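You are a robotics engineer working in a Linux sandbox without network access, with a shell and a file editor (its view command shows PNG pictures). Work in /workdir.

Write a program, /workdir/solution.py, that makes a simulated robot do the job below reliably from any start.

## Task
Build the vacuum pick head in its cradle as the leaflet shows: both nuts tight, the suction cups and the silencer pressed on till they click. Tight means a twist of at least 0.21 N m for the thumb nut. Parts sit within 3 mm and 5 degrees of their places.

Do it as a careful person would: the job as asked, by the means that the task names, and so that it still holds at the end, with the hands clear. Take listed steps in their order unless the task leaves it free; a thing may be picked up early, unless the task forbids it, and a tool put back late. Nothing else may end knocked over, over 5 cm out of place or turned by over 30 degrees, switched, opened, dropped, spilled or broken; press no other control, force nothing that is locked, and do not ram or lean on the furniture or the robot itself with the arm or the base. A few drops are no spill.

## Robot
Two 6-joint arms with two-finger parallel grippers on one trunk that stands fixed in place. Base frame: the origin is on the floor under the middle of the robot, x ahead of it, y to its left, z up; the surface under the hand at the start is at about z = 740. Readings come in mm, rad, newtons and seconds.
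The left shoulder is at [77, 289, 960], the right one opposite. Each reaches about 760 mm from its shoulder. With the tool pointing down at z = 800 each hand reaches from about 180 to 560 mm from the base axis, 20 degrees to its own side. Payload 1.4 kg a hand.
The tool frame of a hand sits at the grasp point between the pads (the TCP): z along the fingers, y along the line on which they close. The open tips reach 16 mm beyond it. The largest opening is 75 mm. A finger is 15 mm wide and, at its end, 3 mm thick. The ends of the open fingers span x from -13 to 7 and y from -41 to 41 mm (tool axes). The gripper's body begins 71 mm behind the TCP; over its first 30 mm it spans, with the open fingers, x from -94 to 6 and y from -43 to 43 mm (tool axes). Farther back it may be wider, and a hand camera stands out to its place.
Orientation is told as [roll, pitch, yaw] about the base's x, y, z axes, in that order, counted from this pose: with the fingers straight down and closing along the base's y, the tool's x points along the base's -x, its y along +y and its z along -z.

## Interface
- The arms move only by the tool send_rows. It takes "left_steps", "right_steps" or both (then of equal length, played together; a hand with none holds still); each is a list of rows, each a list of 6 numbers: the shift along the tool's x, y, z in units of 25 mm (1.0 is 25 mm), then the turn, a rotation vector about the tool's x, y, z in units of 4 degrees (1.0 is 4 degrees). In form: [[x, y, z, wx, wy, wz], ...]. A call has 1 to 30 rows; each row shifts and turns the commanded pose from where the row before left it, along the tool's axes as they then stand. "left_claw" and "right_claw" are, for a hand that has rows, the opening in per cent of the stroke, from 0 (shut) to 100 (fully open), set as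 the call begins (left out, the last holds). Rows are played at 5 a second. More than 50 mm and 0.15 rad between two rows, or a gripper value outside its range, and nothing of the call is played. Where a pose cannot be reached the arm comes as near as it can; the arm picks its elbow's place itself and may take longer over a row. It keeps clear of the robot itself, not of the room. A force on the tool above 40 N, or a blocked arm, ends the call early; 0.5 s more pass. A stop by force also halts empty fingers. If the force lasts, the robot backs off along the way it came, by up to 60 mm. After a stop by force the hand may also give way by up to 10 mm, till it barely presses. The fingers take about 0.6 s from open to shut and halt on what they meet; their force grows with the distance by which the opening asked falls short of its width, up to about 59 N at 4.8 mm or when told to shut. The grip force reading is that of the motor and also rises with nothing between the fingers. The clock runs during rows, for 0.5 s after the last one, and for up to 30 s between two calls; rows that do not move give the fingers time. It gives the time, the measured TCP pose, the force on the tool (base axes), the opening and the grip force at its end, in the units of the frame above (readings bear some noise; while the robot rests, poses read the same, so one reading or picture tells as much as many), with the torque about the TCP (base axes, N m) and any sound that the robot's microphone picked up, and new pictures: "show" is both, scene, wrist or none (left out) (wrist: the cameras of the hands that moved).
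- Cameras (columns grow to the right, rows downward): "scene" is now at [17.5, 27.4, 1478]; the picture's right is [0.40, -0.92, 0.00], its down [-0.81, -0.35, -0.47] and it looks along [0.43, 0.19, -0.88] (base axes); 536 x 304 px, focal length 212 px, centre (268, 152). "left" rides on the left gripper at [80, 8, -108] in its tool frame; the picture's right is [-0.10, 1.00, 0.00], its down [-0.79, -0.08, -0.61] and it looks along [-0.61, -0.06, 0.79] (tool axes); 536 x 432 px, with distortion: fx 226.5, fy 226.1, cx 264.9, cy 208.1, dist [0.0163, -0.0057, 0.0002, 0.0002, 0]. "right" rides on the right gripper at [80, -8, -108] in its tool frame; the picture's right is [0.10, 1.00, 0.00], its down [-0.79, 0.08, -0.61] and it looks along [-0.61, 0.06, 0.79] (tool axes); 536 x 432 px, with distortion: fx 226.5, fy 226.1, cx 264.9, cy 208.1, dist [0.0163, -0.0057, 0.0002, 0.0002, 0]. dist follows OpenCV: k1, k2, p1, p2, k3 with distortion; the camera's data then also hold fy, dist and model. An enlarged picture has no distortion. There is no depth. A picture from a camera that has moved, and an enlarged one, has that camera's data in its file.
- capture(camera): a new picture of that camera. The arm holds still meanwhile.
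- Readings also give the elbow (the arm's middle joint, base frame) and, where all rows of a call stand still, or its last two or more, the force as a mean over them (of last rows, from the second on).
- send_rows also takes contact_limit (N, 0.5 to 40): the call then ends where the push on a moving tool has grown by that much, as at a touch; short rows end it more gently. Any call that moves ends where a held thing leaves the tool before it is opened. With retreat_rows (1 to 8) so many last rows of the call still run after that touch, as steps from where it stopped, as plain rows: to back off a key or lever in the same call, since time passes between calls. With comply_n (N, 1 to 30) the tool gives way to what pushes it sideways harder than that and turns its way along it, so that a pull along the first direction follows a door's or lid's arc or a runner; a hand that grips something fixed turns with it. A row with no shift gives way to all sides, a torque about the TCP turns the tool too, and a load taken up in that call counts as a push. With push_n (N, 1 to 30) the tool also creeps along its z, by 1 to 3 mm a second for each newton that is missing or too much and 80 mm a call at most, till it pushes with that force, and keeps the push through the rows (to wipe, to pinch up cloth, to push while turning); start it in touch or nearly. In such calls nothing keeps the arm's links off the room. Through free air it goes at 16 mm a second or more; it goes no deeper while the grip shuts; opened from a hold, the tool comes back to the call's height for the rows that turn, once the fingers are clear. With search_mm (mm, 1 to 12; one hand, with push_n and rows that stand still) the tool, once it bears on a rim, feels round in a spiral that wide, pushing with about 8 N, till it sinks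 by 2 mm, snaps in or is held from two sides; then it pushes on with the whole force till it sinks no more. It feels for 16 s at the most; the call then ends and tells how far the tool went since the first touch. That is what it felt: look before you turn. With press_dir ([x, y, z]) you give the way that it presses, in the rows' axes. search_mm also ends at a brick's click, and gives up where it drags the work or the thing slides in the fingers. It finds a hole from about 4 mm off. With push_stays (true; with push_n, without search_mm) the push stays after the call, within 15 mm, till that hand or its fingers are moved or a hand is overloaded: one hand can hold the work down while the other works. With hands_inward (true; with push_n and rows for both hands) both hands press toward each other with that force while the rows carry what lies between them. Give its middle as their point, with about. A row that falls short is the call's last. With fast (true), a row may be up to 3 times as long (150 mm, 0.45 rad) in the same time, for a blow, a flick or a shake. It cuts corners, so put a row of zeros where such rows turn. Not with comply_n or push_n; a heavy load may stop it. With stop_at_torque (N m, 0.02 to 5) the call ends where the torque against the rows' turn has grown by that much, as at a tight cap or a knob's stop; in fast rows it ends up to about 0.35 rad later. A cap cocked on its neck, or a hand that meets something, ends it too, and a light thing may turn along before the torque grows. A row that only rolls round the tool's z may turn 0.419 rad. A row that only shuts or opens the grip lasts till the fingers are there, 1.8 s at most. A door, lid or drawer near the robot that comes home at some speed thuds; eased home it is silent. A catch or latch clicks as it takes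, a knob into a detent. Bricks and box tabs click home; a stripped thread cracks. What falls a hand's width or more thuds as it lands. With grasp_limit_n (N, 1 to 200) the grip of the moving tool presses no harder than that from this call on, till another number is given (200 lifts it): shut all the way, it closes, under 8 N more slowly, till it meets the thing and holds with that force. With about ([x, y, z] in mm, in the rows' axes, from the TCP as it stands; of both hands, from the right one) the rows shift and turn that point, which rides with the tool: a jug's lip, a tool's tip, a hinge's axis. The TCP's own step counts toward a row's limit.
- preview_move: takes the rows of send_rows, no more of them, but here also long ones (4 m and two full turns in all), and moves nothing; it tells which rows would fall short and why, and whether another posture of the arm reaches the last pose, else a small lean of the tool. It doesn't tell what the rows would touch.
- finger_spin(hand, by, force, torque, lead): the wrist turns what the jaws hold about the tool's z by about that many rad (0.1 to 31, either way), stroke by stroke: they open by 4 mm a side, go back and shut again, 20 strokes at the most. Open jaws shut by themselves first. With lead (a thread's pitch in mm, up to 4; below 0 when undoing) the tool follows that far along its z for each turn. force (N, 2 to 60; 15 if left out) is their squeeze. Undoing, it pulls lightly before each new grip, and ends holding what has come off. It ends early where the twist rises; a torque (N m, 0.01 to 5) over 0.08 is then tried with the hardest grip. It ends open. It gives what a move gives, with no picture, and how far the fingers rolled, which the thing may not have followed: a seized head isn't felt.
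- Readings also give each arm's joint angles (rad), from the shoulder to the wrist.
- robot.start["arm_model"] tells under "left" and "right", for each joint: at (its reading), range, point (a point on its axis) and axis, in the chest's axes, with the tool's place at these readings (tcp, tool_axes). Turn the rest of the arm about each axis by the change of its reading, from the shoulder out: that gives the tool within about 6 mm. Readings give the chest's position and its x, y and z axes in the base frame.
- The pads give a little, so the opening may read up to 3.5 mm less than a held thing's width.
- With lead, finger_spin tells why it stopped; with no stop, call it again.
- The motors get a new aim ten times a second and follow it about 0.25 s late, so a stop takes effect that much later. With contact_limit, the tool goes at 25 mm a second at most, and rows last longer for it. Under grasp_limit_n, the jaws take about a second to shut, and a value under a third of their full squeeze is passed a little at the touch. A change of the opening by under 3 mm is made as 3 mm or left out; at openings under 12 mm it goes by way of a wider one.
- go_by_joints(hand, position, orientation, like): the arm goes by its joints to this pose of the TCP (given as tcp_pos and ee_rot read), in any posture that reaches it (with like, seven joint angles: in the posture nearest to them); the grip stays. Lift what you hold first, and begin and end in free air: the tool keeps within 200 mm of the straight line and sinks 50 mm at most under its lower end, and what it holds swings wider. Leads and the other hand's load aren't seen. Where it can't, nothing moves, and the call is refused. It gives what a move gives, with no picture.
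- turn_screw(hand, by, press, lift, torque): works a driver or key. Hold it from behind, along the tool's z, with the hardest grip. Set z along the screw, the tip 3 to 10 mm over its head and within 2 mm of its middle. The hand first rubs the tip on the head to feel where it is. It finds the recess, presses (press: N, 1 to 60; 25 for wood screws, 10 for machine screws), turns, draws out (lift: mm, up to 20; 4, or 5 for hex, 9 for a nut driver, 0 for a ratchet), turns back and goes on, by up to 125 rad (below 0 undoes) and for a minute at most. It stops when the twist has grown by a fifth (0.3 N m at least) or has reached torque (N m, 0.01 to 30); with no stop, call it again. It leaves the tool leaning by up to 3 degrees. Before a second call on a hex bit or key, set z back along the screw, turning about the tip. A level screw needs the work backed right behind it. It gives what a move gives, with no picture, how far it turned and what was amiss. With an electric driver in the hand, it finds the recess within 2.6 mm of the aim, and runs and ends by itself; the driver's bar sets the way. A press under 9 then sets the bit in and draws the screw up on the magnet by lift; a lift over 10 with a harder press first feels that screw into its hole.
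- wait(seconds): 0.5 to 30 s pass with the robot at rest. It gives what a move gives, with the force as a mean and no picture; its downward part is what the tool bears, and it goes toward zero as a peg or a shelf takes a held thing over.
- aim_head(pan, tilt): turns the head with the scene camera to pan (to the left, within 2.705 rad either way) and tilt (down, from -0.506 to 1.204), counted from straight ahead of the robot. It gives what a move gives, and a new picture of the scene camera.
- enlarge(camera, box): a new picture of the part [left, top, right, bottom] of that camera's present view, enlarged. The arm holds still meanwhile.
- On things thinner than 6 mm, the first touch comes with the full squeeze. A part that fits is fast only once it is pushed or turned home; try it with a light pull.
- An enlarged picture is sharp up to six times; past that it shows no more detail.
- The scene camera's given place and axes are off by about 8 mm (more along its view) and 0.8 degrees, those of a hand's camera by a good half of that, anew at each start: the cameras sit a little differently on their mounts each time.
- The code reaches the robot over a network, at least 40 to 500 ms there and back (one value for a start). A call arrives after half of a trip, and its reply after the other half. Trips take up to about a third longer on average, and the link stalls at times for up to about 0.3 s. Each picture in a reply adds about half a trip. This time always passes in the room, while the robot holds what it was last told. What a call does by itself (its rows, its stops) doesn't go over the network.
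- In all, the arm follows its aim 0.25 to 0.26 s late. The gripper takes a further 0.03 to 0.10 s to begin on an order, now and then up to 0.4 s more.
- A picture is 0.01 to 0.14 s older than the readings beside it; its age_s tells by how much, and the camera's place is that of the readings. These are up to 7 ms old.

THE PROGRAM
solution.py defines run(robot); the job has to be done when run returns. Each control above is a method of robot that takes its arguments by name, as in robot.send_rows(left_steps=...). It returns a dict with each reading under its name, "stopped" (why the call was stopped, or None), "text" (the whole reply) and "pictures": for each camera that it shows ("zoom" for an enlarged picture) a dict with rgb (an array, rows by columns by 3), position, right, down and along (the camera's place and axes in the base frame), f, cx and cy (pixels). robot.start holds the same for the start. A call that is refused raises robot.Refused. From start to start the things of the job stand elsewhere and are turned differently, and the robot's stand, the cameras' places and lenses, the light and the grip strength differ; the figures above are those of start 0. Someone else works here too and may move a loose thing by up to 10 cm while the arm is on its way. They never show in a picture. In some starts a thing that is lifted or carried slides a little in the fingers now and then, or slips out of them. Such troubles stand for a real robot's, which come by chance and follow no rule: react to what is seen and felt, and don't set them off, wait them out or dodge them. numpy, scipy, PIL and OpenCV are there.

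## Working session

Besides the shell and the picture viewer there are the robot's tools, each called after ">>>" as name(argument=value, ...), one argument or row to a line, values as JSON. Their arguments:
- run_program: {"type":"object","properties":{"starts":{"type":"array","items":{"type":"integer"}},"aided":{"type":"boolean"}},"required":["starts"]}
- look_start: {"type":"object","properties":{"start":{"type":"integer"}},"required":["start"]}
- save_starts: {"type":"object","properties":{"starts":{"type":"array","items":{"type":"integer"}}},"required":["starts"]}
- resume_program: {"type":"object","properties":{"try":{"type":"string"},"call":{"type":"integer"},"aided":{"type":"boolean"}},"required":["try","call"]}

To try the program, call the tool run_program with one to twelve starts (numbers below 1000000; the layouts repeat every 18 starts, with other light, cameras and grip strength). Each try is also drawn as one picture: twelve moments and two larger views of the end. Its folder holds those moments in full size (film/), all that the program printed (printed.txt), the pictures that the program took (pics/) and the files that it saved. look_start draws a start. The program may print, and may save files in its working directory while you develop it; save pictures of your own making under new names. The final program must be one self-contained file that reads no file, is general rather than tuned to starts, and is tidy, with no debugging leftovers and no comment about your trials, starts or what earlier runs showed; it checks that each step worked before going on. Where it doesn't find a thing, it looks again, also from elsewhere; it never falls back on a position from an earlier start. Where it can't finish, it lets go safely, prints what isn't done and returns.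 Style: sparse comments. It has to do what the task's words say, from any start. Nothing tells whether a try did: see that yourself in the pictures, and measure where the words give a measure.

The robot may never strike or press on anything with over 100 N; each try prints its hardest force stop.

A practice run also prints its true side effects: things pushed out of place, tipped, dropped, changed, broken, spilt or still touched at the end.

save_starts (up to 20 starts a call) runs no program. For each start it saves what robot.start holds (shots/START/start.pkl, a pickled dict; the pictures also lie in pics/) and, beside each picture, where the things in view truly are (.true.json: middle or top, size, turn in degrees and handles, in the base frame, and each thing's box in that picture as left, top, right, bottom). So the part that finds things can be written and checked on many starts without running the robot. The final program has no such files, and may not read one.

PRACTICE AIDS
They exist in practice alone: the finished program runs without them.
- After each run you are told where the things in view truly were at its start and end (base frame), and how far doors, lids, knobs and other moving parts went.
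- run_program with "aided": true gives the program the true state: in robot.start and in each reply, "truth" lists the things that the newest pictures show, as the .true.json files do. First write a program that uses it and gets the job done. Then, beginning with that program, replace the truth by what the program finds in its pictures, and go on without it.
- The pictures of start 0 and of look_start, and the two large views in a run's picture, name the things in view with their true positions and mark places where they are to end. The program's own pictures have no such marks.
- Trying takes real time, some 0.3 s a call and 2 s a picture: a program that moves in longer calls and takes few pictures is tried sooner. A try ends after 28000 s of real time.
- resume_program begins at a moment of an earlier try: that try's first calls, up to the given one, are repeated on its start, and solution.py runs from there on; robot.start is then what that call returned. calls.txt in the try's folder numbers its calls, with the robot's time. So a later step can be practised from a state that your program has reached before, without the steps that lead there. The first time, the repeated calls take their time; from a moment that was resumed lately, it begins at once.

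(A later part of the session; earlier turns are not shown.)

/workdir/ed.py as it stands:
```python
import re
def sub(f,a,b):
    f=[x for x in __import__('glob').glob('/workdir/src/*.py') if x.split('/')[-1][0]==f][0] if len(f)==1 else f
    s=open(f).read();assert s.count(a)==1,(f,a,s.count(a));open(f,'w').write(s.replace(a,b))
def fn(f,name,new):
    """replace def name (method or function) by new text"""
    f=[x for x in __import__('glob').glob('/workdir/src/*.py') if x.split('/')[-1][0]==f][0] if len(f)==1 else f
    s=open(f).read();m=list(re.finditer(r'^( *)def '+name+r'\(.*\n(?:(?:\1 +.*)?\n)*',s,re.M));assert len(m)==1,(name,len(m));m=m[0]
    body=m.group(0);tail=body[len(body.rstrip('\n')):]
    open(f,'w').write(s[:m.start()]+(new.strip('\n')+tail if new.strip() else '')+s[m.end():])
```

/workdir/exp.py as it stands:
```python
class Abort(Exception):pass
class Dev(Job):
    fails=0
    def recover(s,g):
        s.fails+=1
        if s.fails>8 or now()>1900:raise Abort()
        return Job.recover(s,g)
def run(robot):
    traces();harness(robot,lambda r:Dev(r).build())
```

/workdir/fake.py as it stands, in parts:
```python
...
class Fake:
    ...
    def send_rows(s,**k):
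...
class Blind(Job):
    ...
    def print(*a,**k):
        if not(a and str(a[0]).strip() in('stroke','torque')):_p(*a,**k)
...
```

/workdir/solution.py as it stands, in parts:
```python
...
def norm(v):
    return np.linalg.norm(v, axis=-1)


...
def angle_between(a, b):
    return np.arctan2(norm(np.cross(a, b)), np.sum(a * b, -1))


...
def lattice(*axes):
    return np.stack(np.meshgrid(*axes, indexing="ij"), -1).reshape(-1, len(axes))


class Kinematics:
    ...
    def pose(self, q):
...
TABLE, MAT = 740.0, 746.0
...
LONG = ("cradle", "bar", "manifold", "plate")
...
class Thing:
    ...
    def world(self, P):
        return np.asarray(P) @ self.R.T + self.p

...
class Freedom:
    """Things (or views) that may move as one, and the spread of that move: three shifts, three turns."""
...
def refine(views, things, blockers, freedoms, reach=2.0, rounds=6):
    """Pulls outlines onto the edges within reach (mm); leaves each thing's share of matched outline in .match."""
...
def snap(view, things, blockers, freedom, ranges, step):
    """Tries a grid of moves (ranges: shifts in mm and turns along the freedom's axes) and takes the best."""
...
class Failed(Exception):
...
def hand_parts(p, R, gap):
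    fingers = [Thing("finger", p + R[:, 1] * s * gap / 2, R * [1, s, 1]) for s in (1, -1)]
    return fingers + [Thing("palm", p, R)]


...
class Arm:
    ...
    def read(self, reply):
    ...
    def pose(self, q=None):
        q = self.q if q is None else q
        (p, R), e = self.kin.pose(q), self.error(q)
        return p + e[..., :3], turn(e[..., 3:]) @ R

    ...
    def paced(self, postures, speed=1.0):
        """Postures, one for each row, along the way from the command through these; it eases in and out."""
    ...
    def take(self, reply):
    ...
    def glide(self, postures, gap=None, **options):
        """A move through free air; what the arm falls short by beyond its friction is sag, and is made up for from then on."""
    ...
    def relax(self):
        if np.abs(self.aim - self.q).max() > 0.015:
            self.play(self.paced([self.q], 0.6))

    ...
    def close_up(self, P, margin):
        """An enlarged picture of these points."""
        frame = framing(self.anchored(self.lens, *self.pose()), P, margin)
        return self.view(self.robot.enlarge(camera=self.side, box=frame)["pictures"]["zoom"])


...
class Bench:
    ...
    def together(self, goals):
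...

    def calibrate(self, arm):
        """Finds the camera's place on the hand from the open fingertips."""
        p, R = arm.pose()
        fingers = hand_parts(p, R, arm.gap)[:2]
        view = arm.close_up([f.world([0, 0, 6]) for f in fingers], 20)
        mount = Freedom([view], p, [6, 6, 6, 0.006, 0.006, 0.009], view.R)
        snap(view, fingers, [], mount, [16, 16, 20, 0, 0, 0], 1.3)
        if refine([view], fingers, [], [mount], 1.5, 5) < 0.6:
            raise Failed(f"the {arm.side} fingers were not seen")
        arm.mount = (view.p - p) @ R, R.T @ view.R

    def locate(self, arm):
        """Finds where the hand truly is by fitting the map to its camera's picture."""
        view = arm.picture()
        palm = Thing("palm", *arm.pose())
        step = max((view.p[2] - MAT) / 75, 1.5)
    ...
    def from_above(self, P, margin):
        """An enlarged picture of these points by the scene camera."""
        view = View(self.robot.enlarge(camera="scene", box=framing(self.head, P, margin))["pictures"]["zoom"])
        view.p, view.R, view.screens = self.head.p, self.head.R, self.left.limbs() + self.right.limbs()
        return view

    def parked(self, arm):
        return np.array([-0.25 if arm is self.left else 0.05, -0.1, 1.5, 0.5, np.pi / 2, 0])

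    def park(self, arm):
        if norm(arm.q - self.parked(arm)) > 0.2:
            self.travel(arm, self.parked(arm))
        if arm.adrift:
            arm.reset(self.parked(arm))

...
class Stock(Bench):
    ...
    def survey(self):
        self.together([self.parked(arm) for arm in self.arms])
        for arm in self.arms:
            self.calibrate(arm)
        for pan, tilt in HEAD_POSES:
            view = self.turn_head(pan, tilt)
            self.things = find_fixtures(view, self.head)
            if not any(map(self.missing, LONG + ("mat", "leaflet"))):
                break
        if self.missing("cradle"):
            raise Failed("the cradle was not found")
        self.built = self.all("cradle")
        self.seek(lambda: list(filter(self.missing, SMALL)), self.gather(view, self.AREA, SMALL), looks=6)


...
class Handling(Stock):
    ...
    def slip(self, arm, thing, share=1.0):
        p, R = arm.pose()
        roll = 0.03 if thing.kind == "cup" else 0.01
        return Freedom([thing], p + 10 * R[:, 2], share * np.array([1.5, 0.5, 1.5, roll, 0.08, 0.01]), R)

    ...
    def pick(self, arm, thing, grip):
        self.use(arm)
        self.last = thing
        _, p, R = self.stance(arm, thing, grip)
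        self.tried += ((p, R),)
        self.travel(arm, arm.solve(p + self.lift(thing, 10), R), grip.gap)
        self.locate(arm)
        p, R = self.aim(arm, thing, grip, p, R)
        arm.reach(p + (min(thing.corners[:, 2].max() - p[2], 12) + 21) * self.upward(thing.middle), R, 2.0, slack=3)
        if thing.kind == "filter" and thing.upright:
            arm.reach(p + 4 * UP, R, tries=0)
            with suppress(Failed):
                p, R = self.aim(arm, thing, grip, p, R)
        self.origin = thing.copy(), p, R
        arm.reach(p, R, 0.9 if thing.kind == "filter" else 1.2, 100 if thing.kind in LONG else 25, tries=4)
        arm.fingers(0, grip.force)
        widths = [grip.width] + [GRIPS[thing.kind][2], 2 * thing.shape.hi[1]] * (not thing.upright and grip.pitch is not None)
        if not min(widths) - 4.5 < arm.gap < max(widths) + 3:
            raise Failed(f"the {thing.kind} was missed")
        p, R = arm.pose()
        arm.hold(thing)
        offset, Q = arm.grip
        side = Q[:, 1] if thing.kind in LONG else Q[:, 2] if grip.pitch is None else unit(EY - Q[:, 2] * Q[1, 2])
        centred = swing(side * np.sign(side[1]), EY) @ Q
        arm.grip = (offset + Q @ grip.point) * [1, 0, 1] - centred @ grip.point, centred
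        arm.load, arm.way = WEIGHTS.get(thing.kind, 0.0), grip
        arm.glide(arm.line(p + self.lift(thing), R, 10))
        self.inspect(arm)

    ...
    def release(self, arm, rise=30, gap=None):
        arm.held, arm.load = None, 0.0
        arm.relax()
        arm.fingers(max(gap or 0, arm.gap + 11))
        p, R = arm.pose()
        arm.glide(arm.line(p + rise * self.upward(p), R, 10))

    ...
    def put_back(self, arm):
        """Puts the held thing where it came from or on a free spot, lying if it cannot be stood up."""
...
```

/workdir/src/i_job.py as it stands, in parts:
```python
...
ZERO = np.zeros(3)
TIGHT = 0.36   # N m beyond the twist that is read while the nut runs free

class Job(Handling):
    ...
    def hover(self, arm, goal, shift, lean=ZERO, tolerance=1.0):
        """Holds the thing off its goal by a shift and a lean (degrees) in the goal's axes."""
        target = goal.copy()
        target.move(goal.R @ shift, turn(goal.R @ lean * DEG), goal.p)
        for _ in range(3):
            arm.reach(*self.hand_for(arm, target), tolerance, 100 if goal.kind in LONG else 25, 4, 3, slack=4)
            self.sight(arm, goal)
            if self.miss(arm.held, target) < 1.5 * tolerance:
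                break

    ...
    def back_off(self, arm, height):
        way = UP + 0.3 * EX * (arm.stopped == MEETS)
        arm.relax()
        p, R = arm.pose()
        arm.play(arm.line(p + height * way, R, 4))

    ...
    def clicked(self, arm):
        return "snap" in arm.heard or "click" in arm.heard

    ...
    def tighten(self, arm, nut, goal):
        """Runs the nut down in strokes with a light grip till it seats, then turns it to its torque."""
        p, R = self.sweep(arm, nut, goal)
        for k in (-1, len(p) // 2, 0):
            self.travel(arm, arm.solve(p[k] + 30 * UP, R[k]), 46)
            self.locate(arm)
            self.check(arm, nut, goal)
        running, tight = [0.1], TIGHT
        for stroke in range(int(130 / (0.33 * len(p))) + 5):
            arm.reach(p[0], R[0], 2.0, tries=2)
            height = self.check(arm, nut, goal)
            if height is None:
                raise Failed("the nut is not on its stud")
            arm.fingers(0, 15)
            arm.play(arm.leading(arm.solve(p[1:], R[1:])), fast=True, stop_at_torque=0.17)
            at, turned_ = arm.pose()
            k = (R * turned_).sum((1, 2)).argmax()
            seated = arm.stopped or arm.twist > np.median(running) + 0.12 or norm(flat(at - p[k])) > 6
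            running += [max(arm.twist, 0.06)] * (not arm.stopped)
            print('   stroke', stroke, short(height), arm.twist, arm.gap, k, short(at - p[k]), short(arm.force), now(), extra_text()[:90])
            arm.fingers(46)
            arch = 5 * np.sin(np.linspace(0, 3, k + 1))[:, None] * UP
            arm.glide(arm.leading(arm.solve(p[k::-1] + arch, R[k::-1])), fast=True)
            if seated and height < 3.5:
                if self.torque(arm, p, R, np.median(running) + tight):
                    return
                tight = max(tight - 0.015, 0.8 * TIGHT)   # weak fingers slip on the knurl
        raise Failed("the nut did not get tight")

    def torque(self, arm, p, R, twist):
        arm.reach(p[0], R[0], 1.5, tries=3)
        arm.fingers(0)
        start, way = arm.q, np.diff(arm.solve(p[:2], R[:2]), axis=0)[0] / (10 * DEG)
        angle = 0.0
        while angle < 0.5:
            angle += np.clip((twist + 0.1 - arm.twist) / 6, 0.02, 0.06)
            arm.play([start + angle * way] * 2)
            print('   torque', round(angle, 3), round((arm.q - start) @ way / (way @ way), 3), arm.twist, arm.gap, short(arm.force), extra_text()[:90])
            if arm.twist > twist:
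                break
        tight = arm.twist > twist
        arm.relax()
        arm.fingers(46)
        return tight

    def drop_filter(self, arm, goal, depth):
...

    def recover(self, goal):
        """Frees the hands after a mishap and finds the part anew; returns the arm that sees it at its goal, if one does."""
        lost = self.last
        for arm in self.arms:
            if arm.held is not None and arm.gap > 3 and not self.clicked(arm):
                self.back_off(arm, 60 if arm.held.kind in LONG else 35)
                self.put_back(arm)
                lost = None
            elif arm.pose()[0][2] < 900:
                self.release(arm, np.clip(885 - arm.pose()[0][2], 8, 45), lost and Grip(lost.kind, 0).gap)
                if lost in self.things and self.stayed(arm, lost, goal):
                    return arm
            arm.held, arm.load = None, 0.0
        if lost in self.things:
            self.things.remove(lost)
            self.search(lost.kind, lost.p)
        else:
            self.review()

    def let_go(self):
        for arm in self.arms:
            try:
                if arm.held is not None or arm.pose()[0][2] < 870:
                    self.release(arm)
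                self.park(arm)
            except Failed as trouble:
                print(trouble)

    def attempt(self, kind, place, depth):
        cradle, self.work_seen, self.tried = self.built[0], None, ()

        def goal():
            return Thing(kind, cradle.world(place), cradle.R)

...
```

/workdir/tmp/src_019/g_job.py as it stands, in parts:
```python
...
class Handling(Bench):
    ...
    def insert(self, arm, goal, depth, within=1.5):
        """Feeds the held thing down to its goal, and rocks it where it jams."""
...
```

```bash
cd /workdir && export OMP_NUM_THREADS=1 && python - <<'EOF'
from ed import *
import re
s=open('src/i_job.py').read();s=re.sub(r" *print\('   (stroke|torque)'.*\n","",s);open('src/i_job.py','w').write(s)
sub('i','for stroke in range(','for _ in range(')
sub('i','''                if self.torque(arm, p, R, np.median(running) + tight):
                    return
''','''                twist = self.torque(arm, p, R, np.median(running) + tight) - np.median(running)
                if twist > tight:
                    print(f"a nut is tight at {twist:.2f} N m")
                    return
''')
sub('i','''        tight = arm.twist > twist
        arm.relax()
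        arm.fingers(46)
        return tight
''','''        reached = arm.twist
        arm.relax()
        arm.fingers(NUT_GAP)
        return reached
''')
sub('i','''    def torque(self, arm, p, R, twist):
''','''    def torque(self, arm, p, R, twist):
        """Turns a nut with the hardest grip, in small steps up to this twist; returns the twist that is read."""
''')
sub('i','R[k]), 46)','R[k]), NUT_GAP)')
sub('i','arm.fingers(46)','arm.fingers(NUT_GAP)')
sub('i','''TIGHT = 0.36''','''NUT_GAP = 46
TIGHT = 0.36''')
sub('i','''    def recover(self, goal):''','''    def unload(self, arm):
        """Puts down what the hand still carries, and tells whether there was anything."""
        if arm.held is None or arm.gap <= 3 or self.clicked(arm):
            return False
        self.back_off(arm, 60 if arm.held.kind in LONG else 35)
        self.put_back(arm)
        return True

    def recover(self, goal):''')
sub('i','''            if arm.held is not None and arm.gap > 3 and not self.clicked(arm):
                self.back_off(arm, 60 if arm.held.kind in LONG else 35)
                self.put_back(arm)
                lost = None''','''            if self.unload(arm):
                lost = None''')
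fn('i','let_go','''
    def let_go(self):
        for arm in self.arms:
            with suppress(Failed):
                self.unload(arm)
            for _ in range(3):
                with suppress(Failed):
                    if arm.shut or arm.pose()[0][2] < 870:
                        self.release(arm)
                    self.park(arm)
                    break
''')
sub('i','''            except Failed as trouble:
                print(trouble)
        self.recover(goal())
''','''            except (Failed, self.robot.Refused) as trouble:
                print(trouble)
''')
sub('i','''        except Failed as trouble:
            print(f"Stopped, as {trouble}. Not done: {', '.join(step[0] for step in todo)}.")
        self.let_go()
''','''        except (Failed, self.robot.Refused) as trouble:
            print(trouble)
        finally:
            self.let_go()
            print(f"Not done: {', '.join(step[0] for step in todo)}." if todo else "The pick head is built.")
''')
sub('g','''        self.together([self.parked(arm) for arm in self.arms])
        for arm in self.arms:
''','''        with suppress(Failed):
            self.together([self.parked(arm) for arm in self.arms])
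        for arm in self.arms:
            self.park(arm)
''')
fn('f','calibrate','''
    def calibrate(self, arm):
        """Finds the camera's place on the hand from the open fingertips."""
        for nod in (0.25, -0.5, 0.25):
            p, R = arm.pose()
            fingers = hand_parts(p, R, arm.gap)[:2]
            view = arm.close_up([f.world([0, 0, 6]) for f in fingers], 20)
            mount = Freedom([view], p, [6, 6, 6, 0.006, 0.006, 0.009], view.R)
            snap(view, fingers, [], mount, [16, 16, 20, 0, 0, 0], 1.3)
            if refine([view], fingers, [], [mount], 1.5, 5) > 0.6:
                arm.mount = (view.p - p) @ R, R.T @ view.R
                return
            arm.glide(arm.paced([arm.q + nod * np.eye(6)[3]]))
        raise Failed(f"the {arm.side} fingers were not seen")
''')
EOF
sh fk.sh "7 14 5" "11 16 1" ; cat src/*.py > solution.py; python -m py_compile solution.py; python -m pyflakes solution.py 2>&1 | head; awk '{ if (length($0)>132) print FILENAME": "FNR": "length($0) }' solution.py; grep -n "print(" solution.py; wc solution.py
```

```text
a nut is tight at 0.54 N m
a nut is tight at 0.54 N m
7  | bar | man | fil | ste L75(5) >[338,120]ly(0) L62(4) >[338,-60](7) | car R112(6)* >[366,-108]ly(0) L-52(6)* >[266,24](6)* | pla | nut sw6 sw13 | sil L-20(4) | cup sim 967 cpu 74
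a nut is tight at 0.54 N m
a nut is tight at 0.54 N m
14  | bar | man | fil | ste | car | pla | nut new sw13 new sw13 | sil | cup sim 896 cpu 11
a nut is tight at 0.54 N m
a nut is tight at 0.54 N m
5  | bar | man | fil > > | ste L40(9) > R44(4) > R52(5) >[422,12](3) | car R131(5) >[354,-96]ly(2) L-52(6) >[410,-144](6) L-20(4) | pla | nut sw13 > sw7 | sil > | cup R40(2) > > sim 1264 cpu 61
a nut is tight at 0.54 N m
a nut is tight at 0.54 N m
11  | bar | man | fil > > > > | ste R52(4) >[422,0](3) R40(2) > R48(5) > | car | pla | nut sw13 sw5 | sil > | cup > > > > sim 1291 cpu 48
a nut is tight at 0.54 N m
a nut is tight at 0.54 N m
16  | bar | man | fil | ste | car > | pla | nut sw13 sw13 | sil | cup sim 916 cpu 14
a nut is tight at 0.54 N m
a nut is tight at 0.54 N m
1  | bar | man | fil > > | ste R40(2) > > R44(3) > | car | pla | nut sw13 > sw8 | sil | cup > > sim 1159 cpu 33
python3.13: No module named pyflakes
solution.py: 644: 133
solution.py: 1426: 137
solution.py: 1956: 133
1502:                print(trouble)
2177:                    print(f"a nut is tight at {twist:.2f} N m")
2326:                print(trouble)
2337:            print(trouble)
2340:            print(f"Not done: {', '.join(step[0] for step in todo)}." if todo else "The pick head is built.")
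  2344  15326 115843 solution.py
```

```bash
cd /workdir && cat > lint.py <<'EOF'
import ast,re,builtins,collections
s=open('solution.py').read();t=ast.parse(s);W=collections.Counter(re.findall(r'\w+',s))
for n in ast.walk(t):
    if isinstance(n,(ast.FunctionDef,ast.ClassDef)) and W[n.name]<2:print('unused',n.name)
    if isinstance(n,ast.FunctionDef):
        loads={x.id for x in ast.walk(n) if isinstance(x,ast.Name) and isinstance(x.ctx,ast.Load)}
        for a in [x.arg for x in n.args.args]+[x.id for x in ast.walk(n) if isinstance(x,ast.Name) and isinstance(x.ctx,ast.Store)]:
            if a not in loads and a not in('_','self'):print('unused local',n.name,a)
stores={x.id for x in ast.walk(t) if isinstance(x,ast.Name) and isinstance(x.ctx,ast.Store)}|{x.arg for x in ast.walk(t) if isinstance(x,ast.arg)}|{x.name for x in ast.walk(t) if isinstance(x,(ast.FunctionDef,ast.ClassDef,ast.ExceptHandler))}|{(x.asname or x.name) for x in ast.walk(t) if isinstance(x,ast.alias)}
print('undefined',{x.id for x in ast.walk(t) if isinstance(x,ast.Name)}-stores-set(dir(builtins)))
print('once',[w for w in stores if w and W[w]<2])
A=[(x.attr,type(x.ctx)) for x in ast.walk(t) if isinstance(x,ast.Attribute)]
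print('attrs',{a for a,c in A if c is ast.Store}-{a for a,c in A if c is ast.Load})
EOF
python lint.py; sed -n '644p;1426p;1956p' solution.py
```

```text
unused angle_between
unused local play reply
undefined set()
once ['angle_between']
attrs {'score'}
    P = thing.world(lattice(np.array([-0.9, -0.53, -0.18, 0.18, 0.53, 0.9]) * reach, [-10, 10], [thing.shape.solids[0][:, 2].max()]))
        tiles = [self.from_above(P + lattice([-95, 95], [-185, 185], [0]), 4) for P in lattice([285, 480, 675], [-225, 145, 515], [MAT])]
        seen = refine(views, parts, blockers, [free, self.slip(arm, thing, 0.02 if rigid else 1.0)] + play, 3.0 if rigid else 2.0, 6)
```

```bash
cd /workdir && ls && wc -l src/*.py && python lint.py
```

```text
__pycache__
ba.py
base0.py
calls.py
crop.py
dev.py
dev0.py
e1.py
e2.py
e3.py
e30.py
e4.py
e5.py
e6.py
e7.py
e90.py
ed.py
exp.py
exp2.py
exp3.py
fake.py
fk.sh
harness.py
kin.py
lg.sh
lint.py
lr.sh
mk.sh
mont.py
pics
prof.py
rep.sh
runs
shots
show.py
show2.sh
shows.sh
solution.py
src
st.py
start0
t1.py
t10.py
t11.py
t12.py
t13.py
t14.py
t14.sh
t15.py
t16.py
t2.py
t20.py
t21.py
t22.py
t23.py
t24.py
t25.py
t26.py
t27.py
t3.py
t30.py
t31.py
t32.py
t33.py
t34.py
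t35.py
t35.sh
t36.py
t37.py
t38.py
t39.py
t4.py
t40.py
t41.py
t42.py
t43.py
t5.py
t50.py
t51.py
t52.py
t53.py
t54.py
t55.py
t56.py
t57.py
t58.py
t59.py
t6.py
t60.py
t61.py
t62.py
t63.py
t64.py
t65.py
t66.py
t67.py
t68.py
t69.py
t7.py
t70.py
t71.py
t72.py
t73.py
t74.py
t75.py
t76.py
t77.py
t78.py
t79.py
t8.py
t80.py
t81.py
t82.py
t83.py
t84.py
t85.py
t86.py
t87.py
t88.py
t9.py
tmp
tp.py
tr.py
tt.py
vis0.py
    99 src/a_geom.py
   240 src/b_shapes.py
   221 src/c_vision.py
   381 src/d_find.py
   289 src/e_arm.py
   174 src/f_bench.py
   156 src/g_find.py
   332 src/h_hand.py
   452 src/i_job.py
  2344 total
unused angle_between
unused local play reply
undefined set()
once ['angle_between']
attrs {'score'}
```

```bash
cd /workdir && grep -n "angle_between" -r src harness.py exp.py dev.py fake.py | head; grep -n "view.score\|\.score" -r src harness.py | head; grep -n "reply = " src/*.py; awk 'length>132{print FILENAME": "FNR": "$0}' src/*.py
```

```text
src/a_geom.py:44:def angle_between(a, b):
src/f_bench.py:143:        view.score = best[0]
src/e_arm.py:160:            reply = self.robot.go_by_joints(hand=self.side, position=p.tolist(), like=np.insert(q, 2, 0).tolist(),
src/e_arm.py:184:                reply = self.take(self.robot.send_rows(**{self.side + "_steps": self.rows(postures[k:k + 30])}, **options))
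src/f_bench.py:90:            reply = self.robot.send_rows(**{a.side + "_steps": a.rows(way[k:k + 30]) for a, way in zip(self.arms, ways)})
src/d_find.py: 84:     P = thing.world(lattice(np.array([-0.9, -0.53, -0.18, 0.18, 0.53, 0.9]) * reach, [-10, 10], [thing.shape.solids[0][:, 2].max()]))
src/g_find.py: 22:         tiles = [self.from_above(P + lattice([-95, 95], [-185, 185], [0]), 4) for P in lattice([285, 480, 675], [-225, 145, 515], [MAT])]
src/i_job.py: 64:         seen = refine(views, parts, blockers, [free, self.slip(arm, thing, 0.02 if rigid else 1.0)] + play, 3.0 if rigid else 2.0, 6)
```

```bash
cd /workdir && sed -n 38,52p src/a_geom.py; echo ------; sed -n 120,150p src/f_bench.py; echo ------; sed -n 170,200p src/e_arm.py; echo ------; sed -n 78,90p src/d_find.py; echo -----; sed -n 16,28p src/g_find.py; echo ----; sed -n 56,70p src/i_job.py
```

```text
def swing(a, b):
    """The shortest rotation that takes direction a to direction b."""
    w = np.cross(a, b)
    return turn(unit(w) * np.arctan2(norm(w), np.dot(a, b)))


def angle_between(a, b):
    return np.arctan2(norm(np.cross(a, b)), np.sum(a * b, -1))


def heading(v):
    return np.arctan2(v[..., 1], v[..., 0])


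def flat(v):
------
            blockers = hand + self.all("stand", "basket")
            marks = [t.copy() for t in self.things if t not in blockers and t is not arm.held
                     and (t.kind not in SMALL or view.shows(t.p, -40))]
            compact = [t for t in marks if t.kind != "leaflet"]
            shift, twist = [(4, 0.025), (8, 0.05), (15, 0.1)][min(wide, 2)]
            free = Freedom([view] + hand, p, [shift] * 3 + [twist] * 3)
            if wide > 1:
                snap(view, compact, blockers, free, [0, 0, 0, 0.17, 0.17, 0.14], step * 1.3)
            if wide:
                snap(view, compact, blockers, free, [14, 14, 8, 0, 0, 0.04], step * 0.8)
            refine([view], compact, blockers, [free], step * 2.2, 5)
            slack = [Freedom([t], t.p, [4, 4, 2, 0.02, 0.01, 0.02] if t.kind == "leaflet" else [1, 1, 0.4, 0.002, 0.002, 0.004])
                     for t in marks if not any(t.p @ t.p == b.p @ b.p for b in self.built)]
            refine([view], marks, blockers, [free] + slack, step * 1.4, 4)
            seen = np.minimum([t.seen for t in marks], 80)
            score = seen @ [t.match for t in marks] / (seen.sum() + 10)
            if score > best[0]:
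                best = score, hand[2], free.doubt
            if best[0] > (0.7 if arm.samples and wide > 1 else 0.8):
                break
        if best[0] > (0.62 if arm.samples else 0.68):
            arm.learn(*best[1:])
            self.stand.p = flat(np.mean([error[:3] for a in self.arms for _, error, _ in a.samples], 0))
        view.score = best[0]
        return arm.anchored(view, *arm.pose())

    def from_above(self, P, margin):
        """An enlarged picture of these points by the scene camera."""
        view = View(self.robot.enlarge(camera="scene", box=framing(self.head, P, margin))["pictures"]["zoom"])
        view.p, view.R, view.screens = self.head.p, self.head.R, self.left.limbs() + self.right.limbs()
        return view
------

    def hold(self, thing):
        p, R = self.pose()
        self.held, self.grip = thing, ((thing.p - p) @ R, R.T @ thing.R)

    def play(self, postures, gap=None, **options):
        if gap is not None:
            options[self.side + "_claw"], self.shut = float(np.clip(100 * gap / STROKE, 0, 100)), gap == 0
        way, self.nudged = np.array([self.aim, *postures]), False
        pieces = 1 + (self.lengths(way) / (3.1 if options.get("fast") else 1.04)).astype(int)
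        postures = np.vstack([np.linspace(a, b, n + 1)[1:] for (a, b), n in zip(chain(way), pieces)])
        for k in range(0, len(postures), 30):
            before = self.command
            try:
                reply = self.take(self.robot.send_rows(**{self.side + "_steps": self.rows(postures[k:k + 30])}, **options))
            except self.robot.Refused as refusal:
                self.command = before
                raise Failed(f"a move was refused: {refusal}")
            if self.held is not None and self.gap < 3:
                raise Failed(f"the {self.held.kind} slipped out of the fingers")
            if self.stopped:
                break

    def lead(self, step):
        """How far the command has to be ahead for the joints to make this step against their friction."""
        return self.LAG * np.clip(step / 0.002, -1, 1)

    def glide(self, postures, gap=None, **options):
        """A move through free air; what the arm falls short by beyond its friction is sag, and is made up for from then on."""
        before = self.q if len(postures) < 4 else postures[-4]
        gain = 0.6 if norm(postures[-1] - self.q) > 0.3 else 0.25
------
        return (c[:, 2] > 1.4 * c[:, 0]).mean() > 0.6
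    if kind == "mat":
        return sum((np.abs(thing.local(t.p)) < thing.shape.hi)[:2].all() for t in others if t.kind in LONG + ("rack",)) > 1
    if kind == "cradle":
        c = view.sample(view.project(thing.world(lattice([-130, -110, 110, 130], [-12, 12], [33]))))
        return (c[:, 1] > 1.15 * c[:, 0]).mean() > 0.45
    P = thing.world(lattice(np.array([-0.9, -0.53, -0.18, 0.18, 0.53, 0.9]) * reach, [-10, 10], [thing.shape.solids[0][:, 2].max()]))
    if len(unhidden(view, P - 12 * unit(view.p - P), [t for t in others if t.kind != "mat"])) < 7:
        return False
    dark = np.median(view.sample(view.project(P))) < 0.72 * np.median(view.rgb[::16, ::16])
    return dark == (kind == "plate")


-----

    def scenery(self):
        return self.blockers() + self.all("mat")

    def overview(self):
        """The whole bench from above."""
        tiles = [self.from_above(P + lattice([-95, 95], [-185, 185], [0]), 4) for P in lattice([285, 480, 675], [-225, 145, 515], [MAT])]
        return stitch(self.head, tiles, (170, -560), (900, 760))

    def gather(self, view, area, kinds, trust=True):
        """Puts the missing parts that show clearly on the map, and returns the doubtful ones."""
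        doubtful = []
        for group in ([k for k in kinds if k in HUES], [k for k in kinds if k not in HUES]):
----
            play = [Freedom(views[-1:], goal.p, [0.3, 0.3, FIXED, FIXED, FIXED, 0.002])]
        else:
            views = [arm.close_up(np.vstack([thing.corners, goal.p]), 16)]
            if not rigid:
                self.refit(arm, views[0])
            free = Freedom(views + [thing] + hand, hand[2].p, [1.5, 1.5, 1.0, 0.003, 0.003, 0.005], goal.R)
            snap(views[0], self.work_seen, blockers + [thing], free, [5, 5, 0, 0, 0, 0], 1.0)
            play = self.play_of_work(goal, 0.5 if first else 0.12)
        seen = refine(views, parts, blockers, [free, self.slip(arm, thing, 0.02 if rigid else 1.0)] + play, 3.0 if rigid else 2.0, 6)
        arm.grip = hand[2].local(thing.p), hand[2].R.T @ thing.R
        if seen > 0.5:
            arm.learn(hand[2], free.doubt)
        arm.carry()
        return seen
```

```bash
cd /workdir && cat > tmp/e_final1.py <<'EOF'
import sys; sys.path.insert(0,'.')
from ed import *
sub('a', '''def angle_between(a, b):
    return np.arctan2(norm(np.cross(a, b)), np.sum(a * b, -1))


''', '')
sub('f', '''        view.score = best[0]
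''', '')
sub('e', '''reply = self.take(self.robot.send_rows(''', '''self.take(self.robot.send_rows(''')
sub('d', '''    P = thing.world(lattice(np.array([-0.9, -0.53, -0.18, 0.18, 0.53, 0.9]) * reach, [-10, 10], [thing.shape.solids[0][:, 2].max()]))
''', '''    top = thing.shape.solids[0][:, 2].max()
    P = thing.world(lattice(np.array([-0.9, -0.53, -0.18, 0.18, 0.53, 0.9]) * reach, [-10, 10], [top]))
''')
sub('g', '''        tiles = [self.from_above(P + lattice([-95, 95], [-185, 185], [0]), 4) for P in lattice([285, 480, 675], [-225, 145, 515], [MAT])]
''', '''        corners = lattice([-95, 95], [-185, 185], [0])
        tiles = [self.from_above(P + corners, 4) for P in lattice([285, 480, 675], [-225, 145, 515], [MAT])]
''')
sub('i', '''        seen = refine(views, parts, blockers, [free, self.slip(arm, thing, 0.02 if rigid else 1.0)] + play, 3.0 if rigid else 2.0, 6)
''', '''        slip = self.slip(arm, thing, 0.02 if rigid else 1.0)
        seen = refine(views, parts, blockers, [free, slip] + play, 3.0 if rigid else 2.0, 6)
''')
EOF
python tmp/e_final1.py && cat src/*.py > solution.py && python lint.py && python -m py_compile solution.py && awk 'length>132{print FILENAME": "FNR": "$0}' src/*.py; grep -n "truth\|open(\|pickle\|\.save\|imwrite" solution.py; grep -n "print(" solution.py; cp -r src tmp/src_031
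```

```text
undefined set()
once []
attrs set()
1499:                print(trouble)
2175:                    print(f"a nut is tight at {twist:.2f} N m")
2324:                print(trouble)
2335:            print(trouble)
2338:            print(f"Not done: {', '.join(step[0] for step in todo)}." if todo else "The pick head is built.")
```

```bash
cd /workdir && export OMP_NUM_THREADS=1 && cat fk.sh && timeout 560 sh fk.sh "7" "15" 2>&1 | tail -20
```

```text
export OMP_NUM_THREADS=1; (timeout 560 python fake.py $1 > tmp/f1.txt 2>&1 &  timeout 560 python fake.py $2 > tmp/f2.txt 2>&1; wait); cat tmp/f1.txt tmp/f2.txt | grep -v "stroke\|torque" | sed -E 's/ [LR]-?[0-3]?0\([0-3]\)//g; s/ >\[[-0-9,]*\]\([0-2]\)/ >/g'
a nut is tight at 0.54 N m
a nut is tight at 0.54 N m
7  | bar | man | fil | ste L75(5) >[338,120]ly(0) L62(4) >[338,-60](7) | car R112(6)* >[366,-108]ly(0) L-52(6)* >[266,24](6)* | pla | nut sw6 sw13 | sil L-20(4) | cup sim 967 cpu 75
a nut is tight at 0.54 N m
a nut is tight at 0.54 N m
15  | bar | man | fil | ste R90(2) >[326,-285]ly(0) R-90(0) >[230,108]ly(0) R-44(5) > L-48(6) >[434,60](4) | car | pla | nut sw13 new sw13 | sil | cup sim 1030 cpu 88
```

```bash
cd /workdir && cat src/*.py | cmp - solution.py && echo same && wc solution.py
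```

```text
same
  2342  15320 115776 solution.py
```

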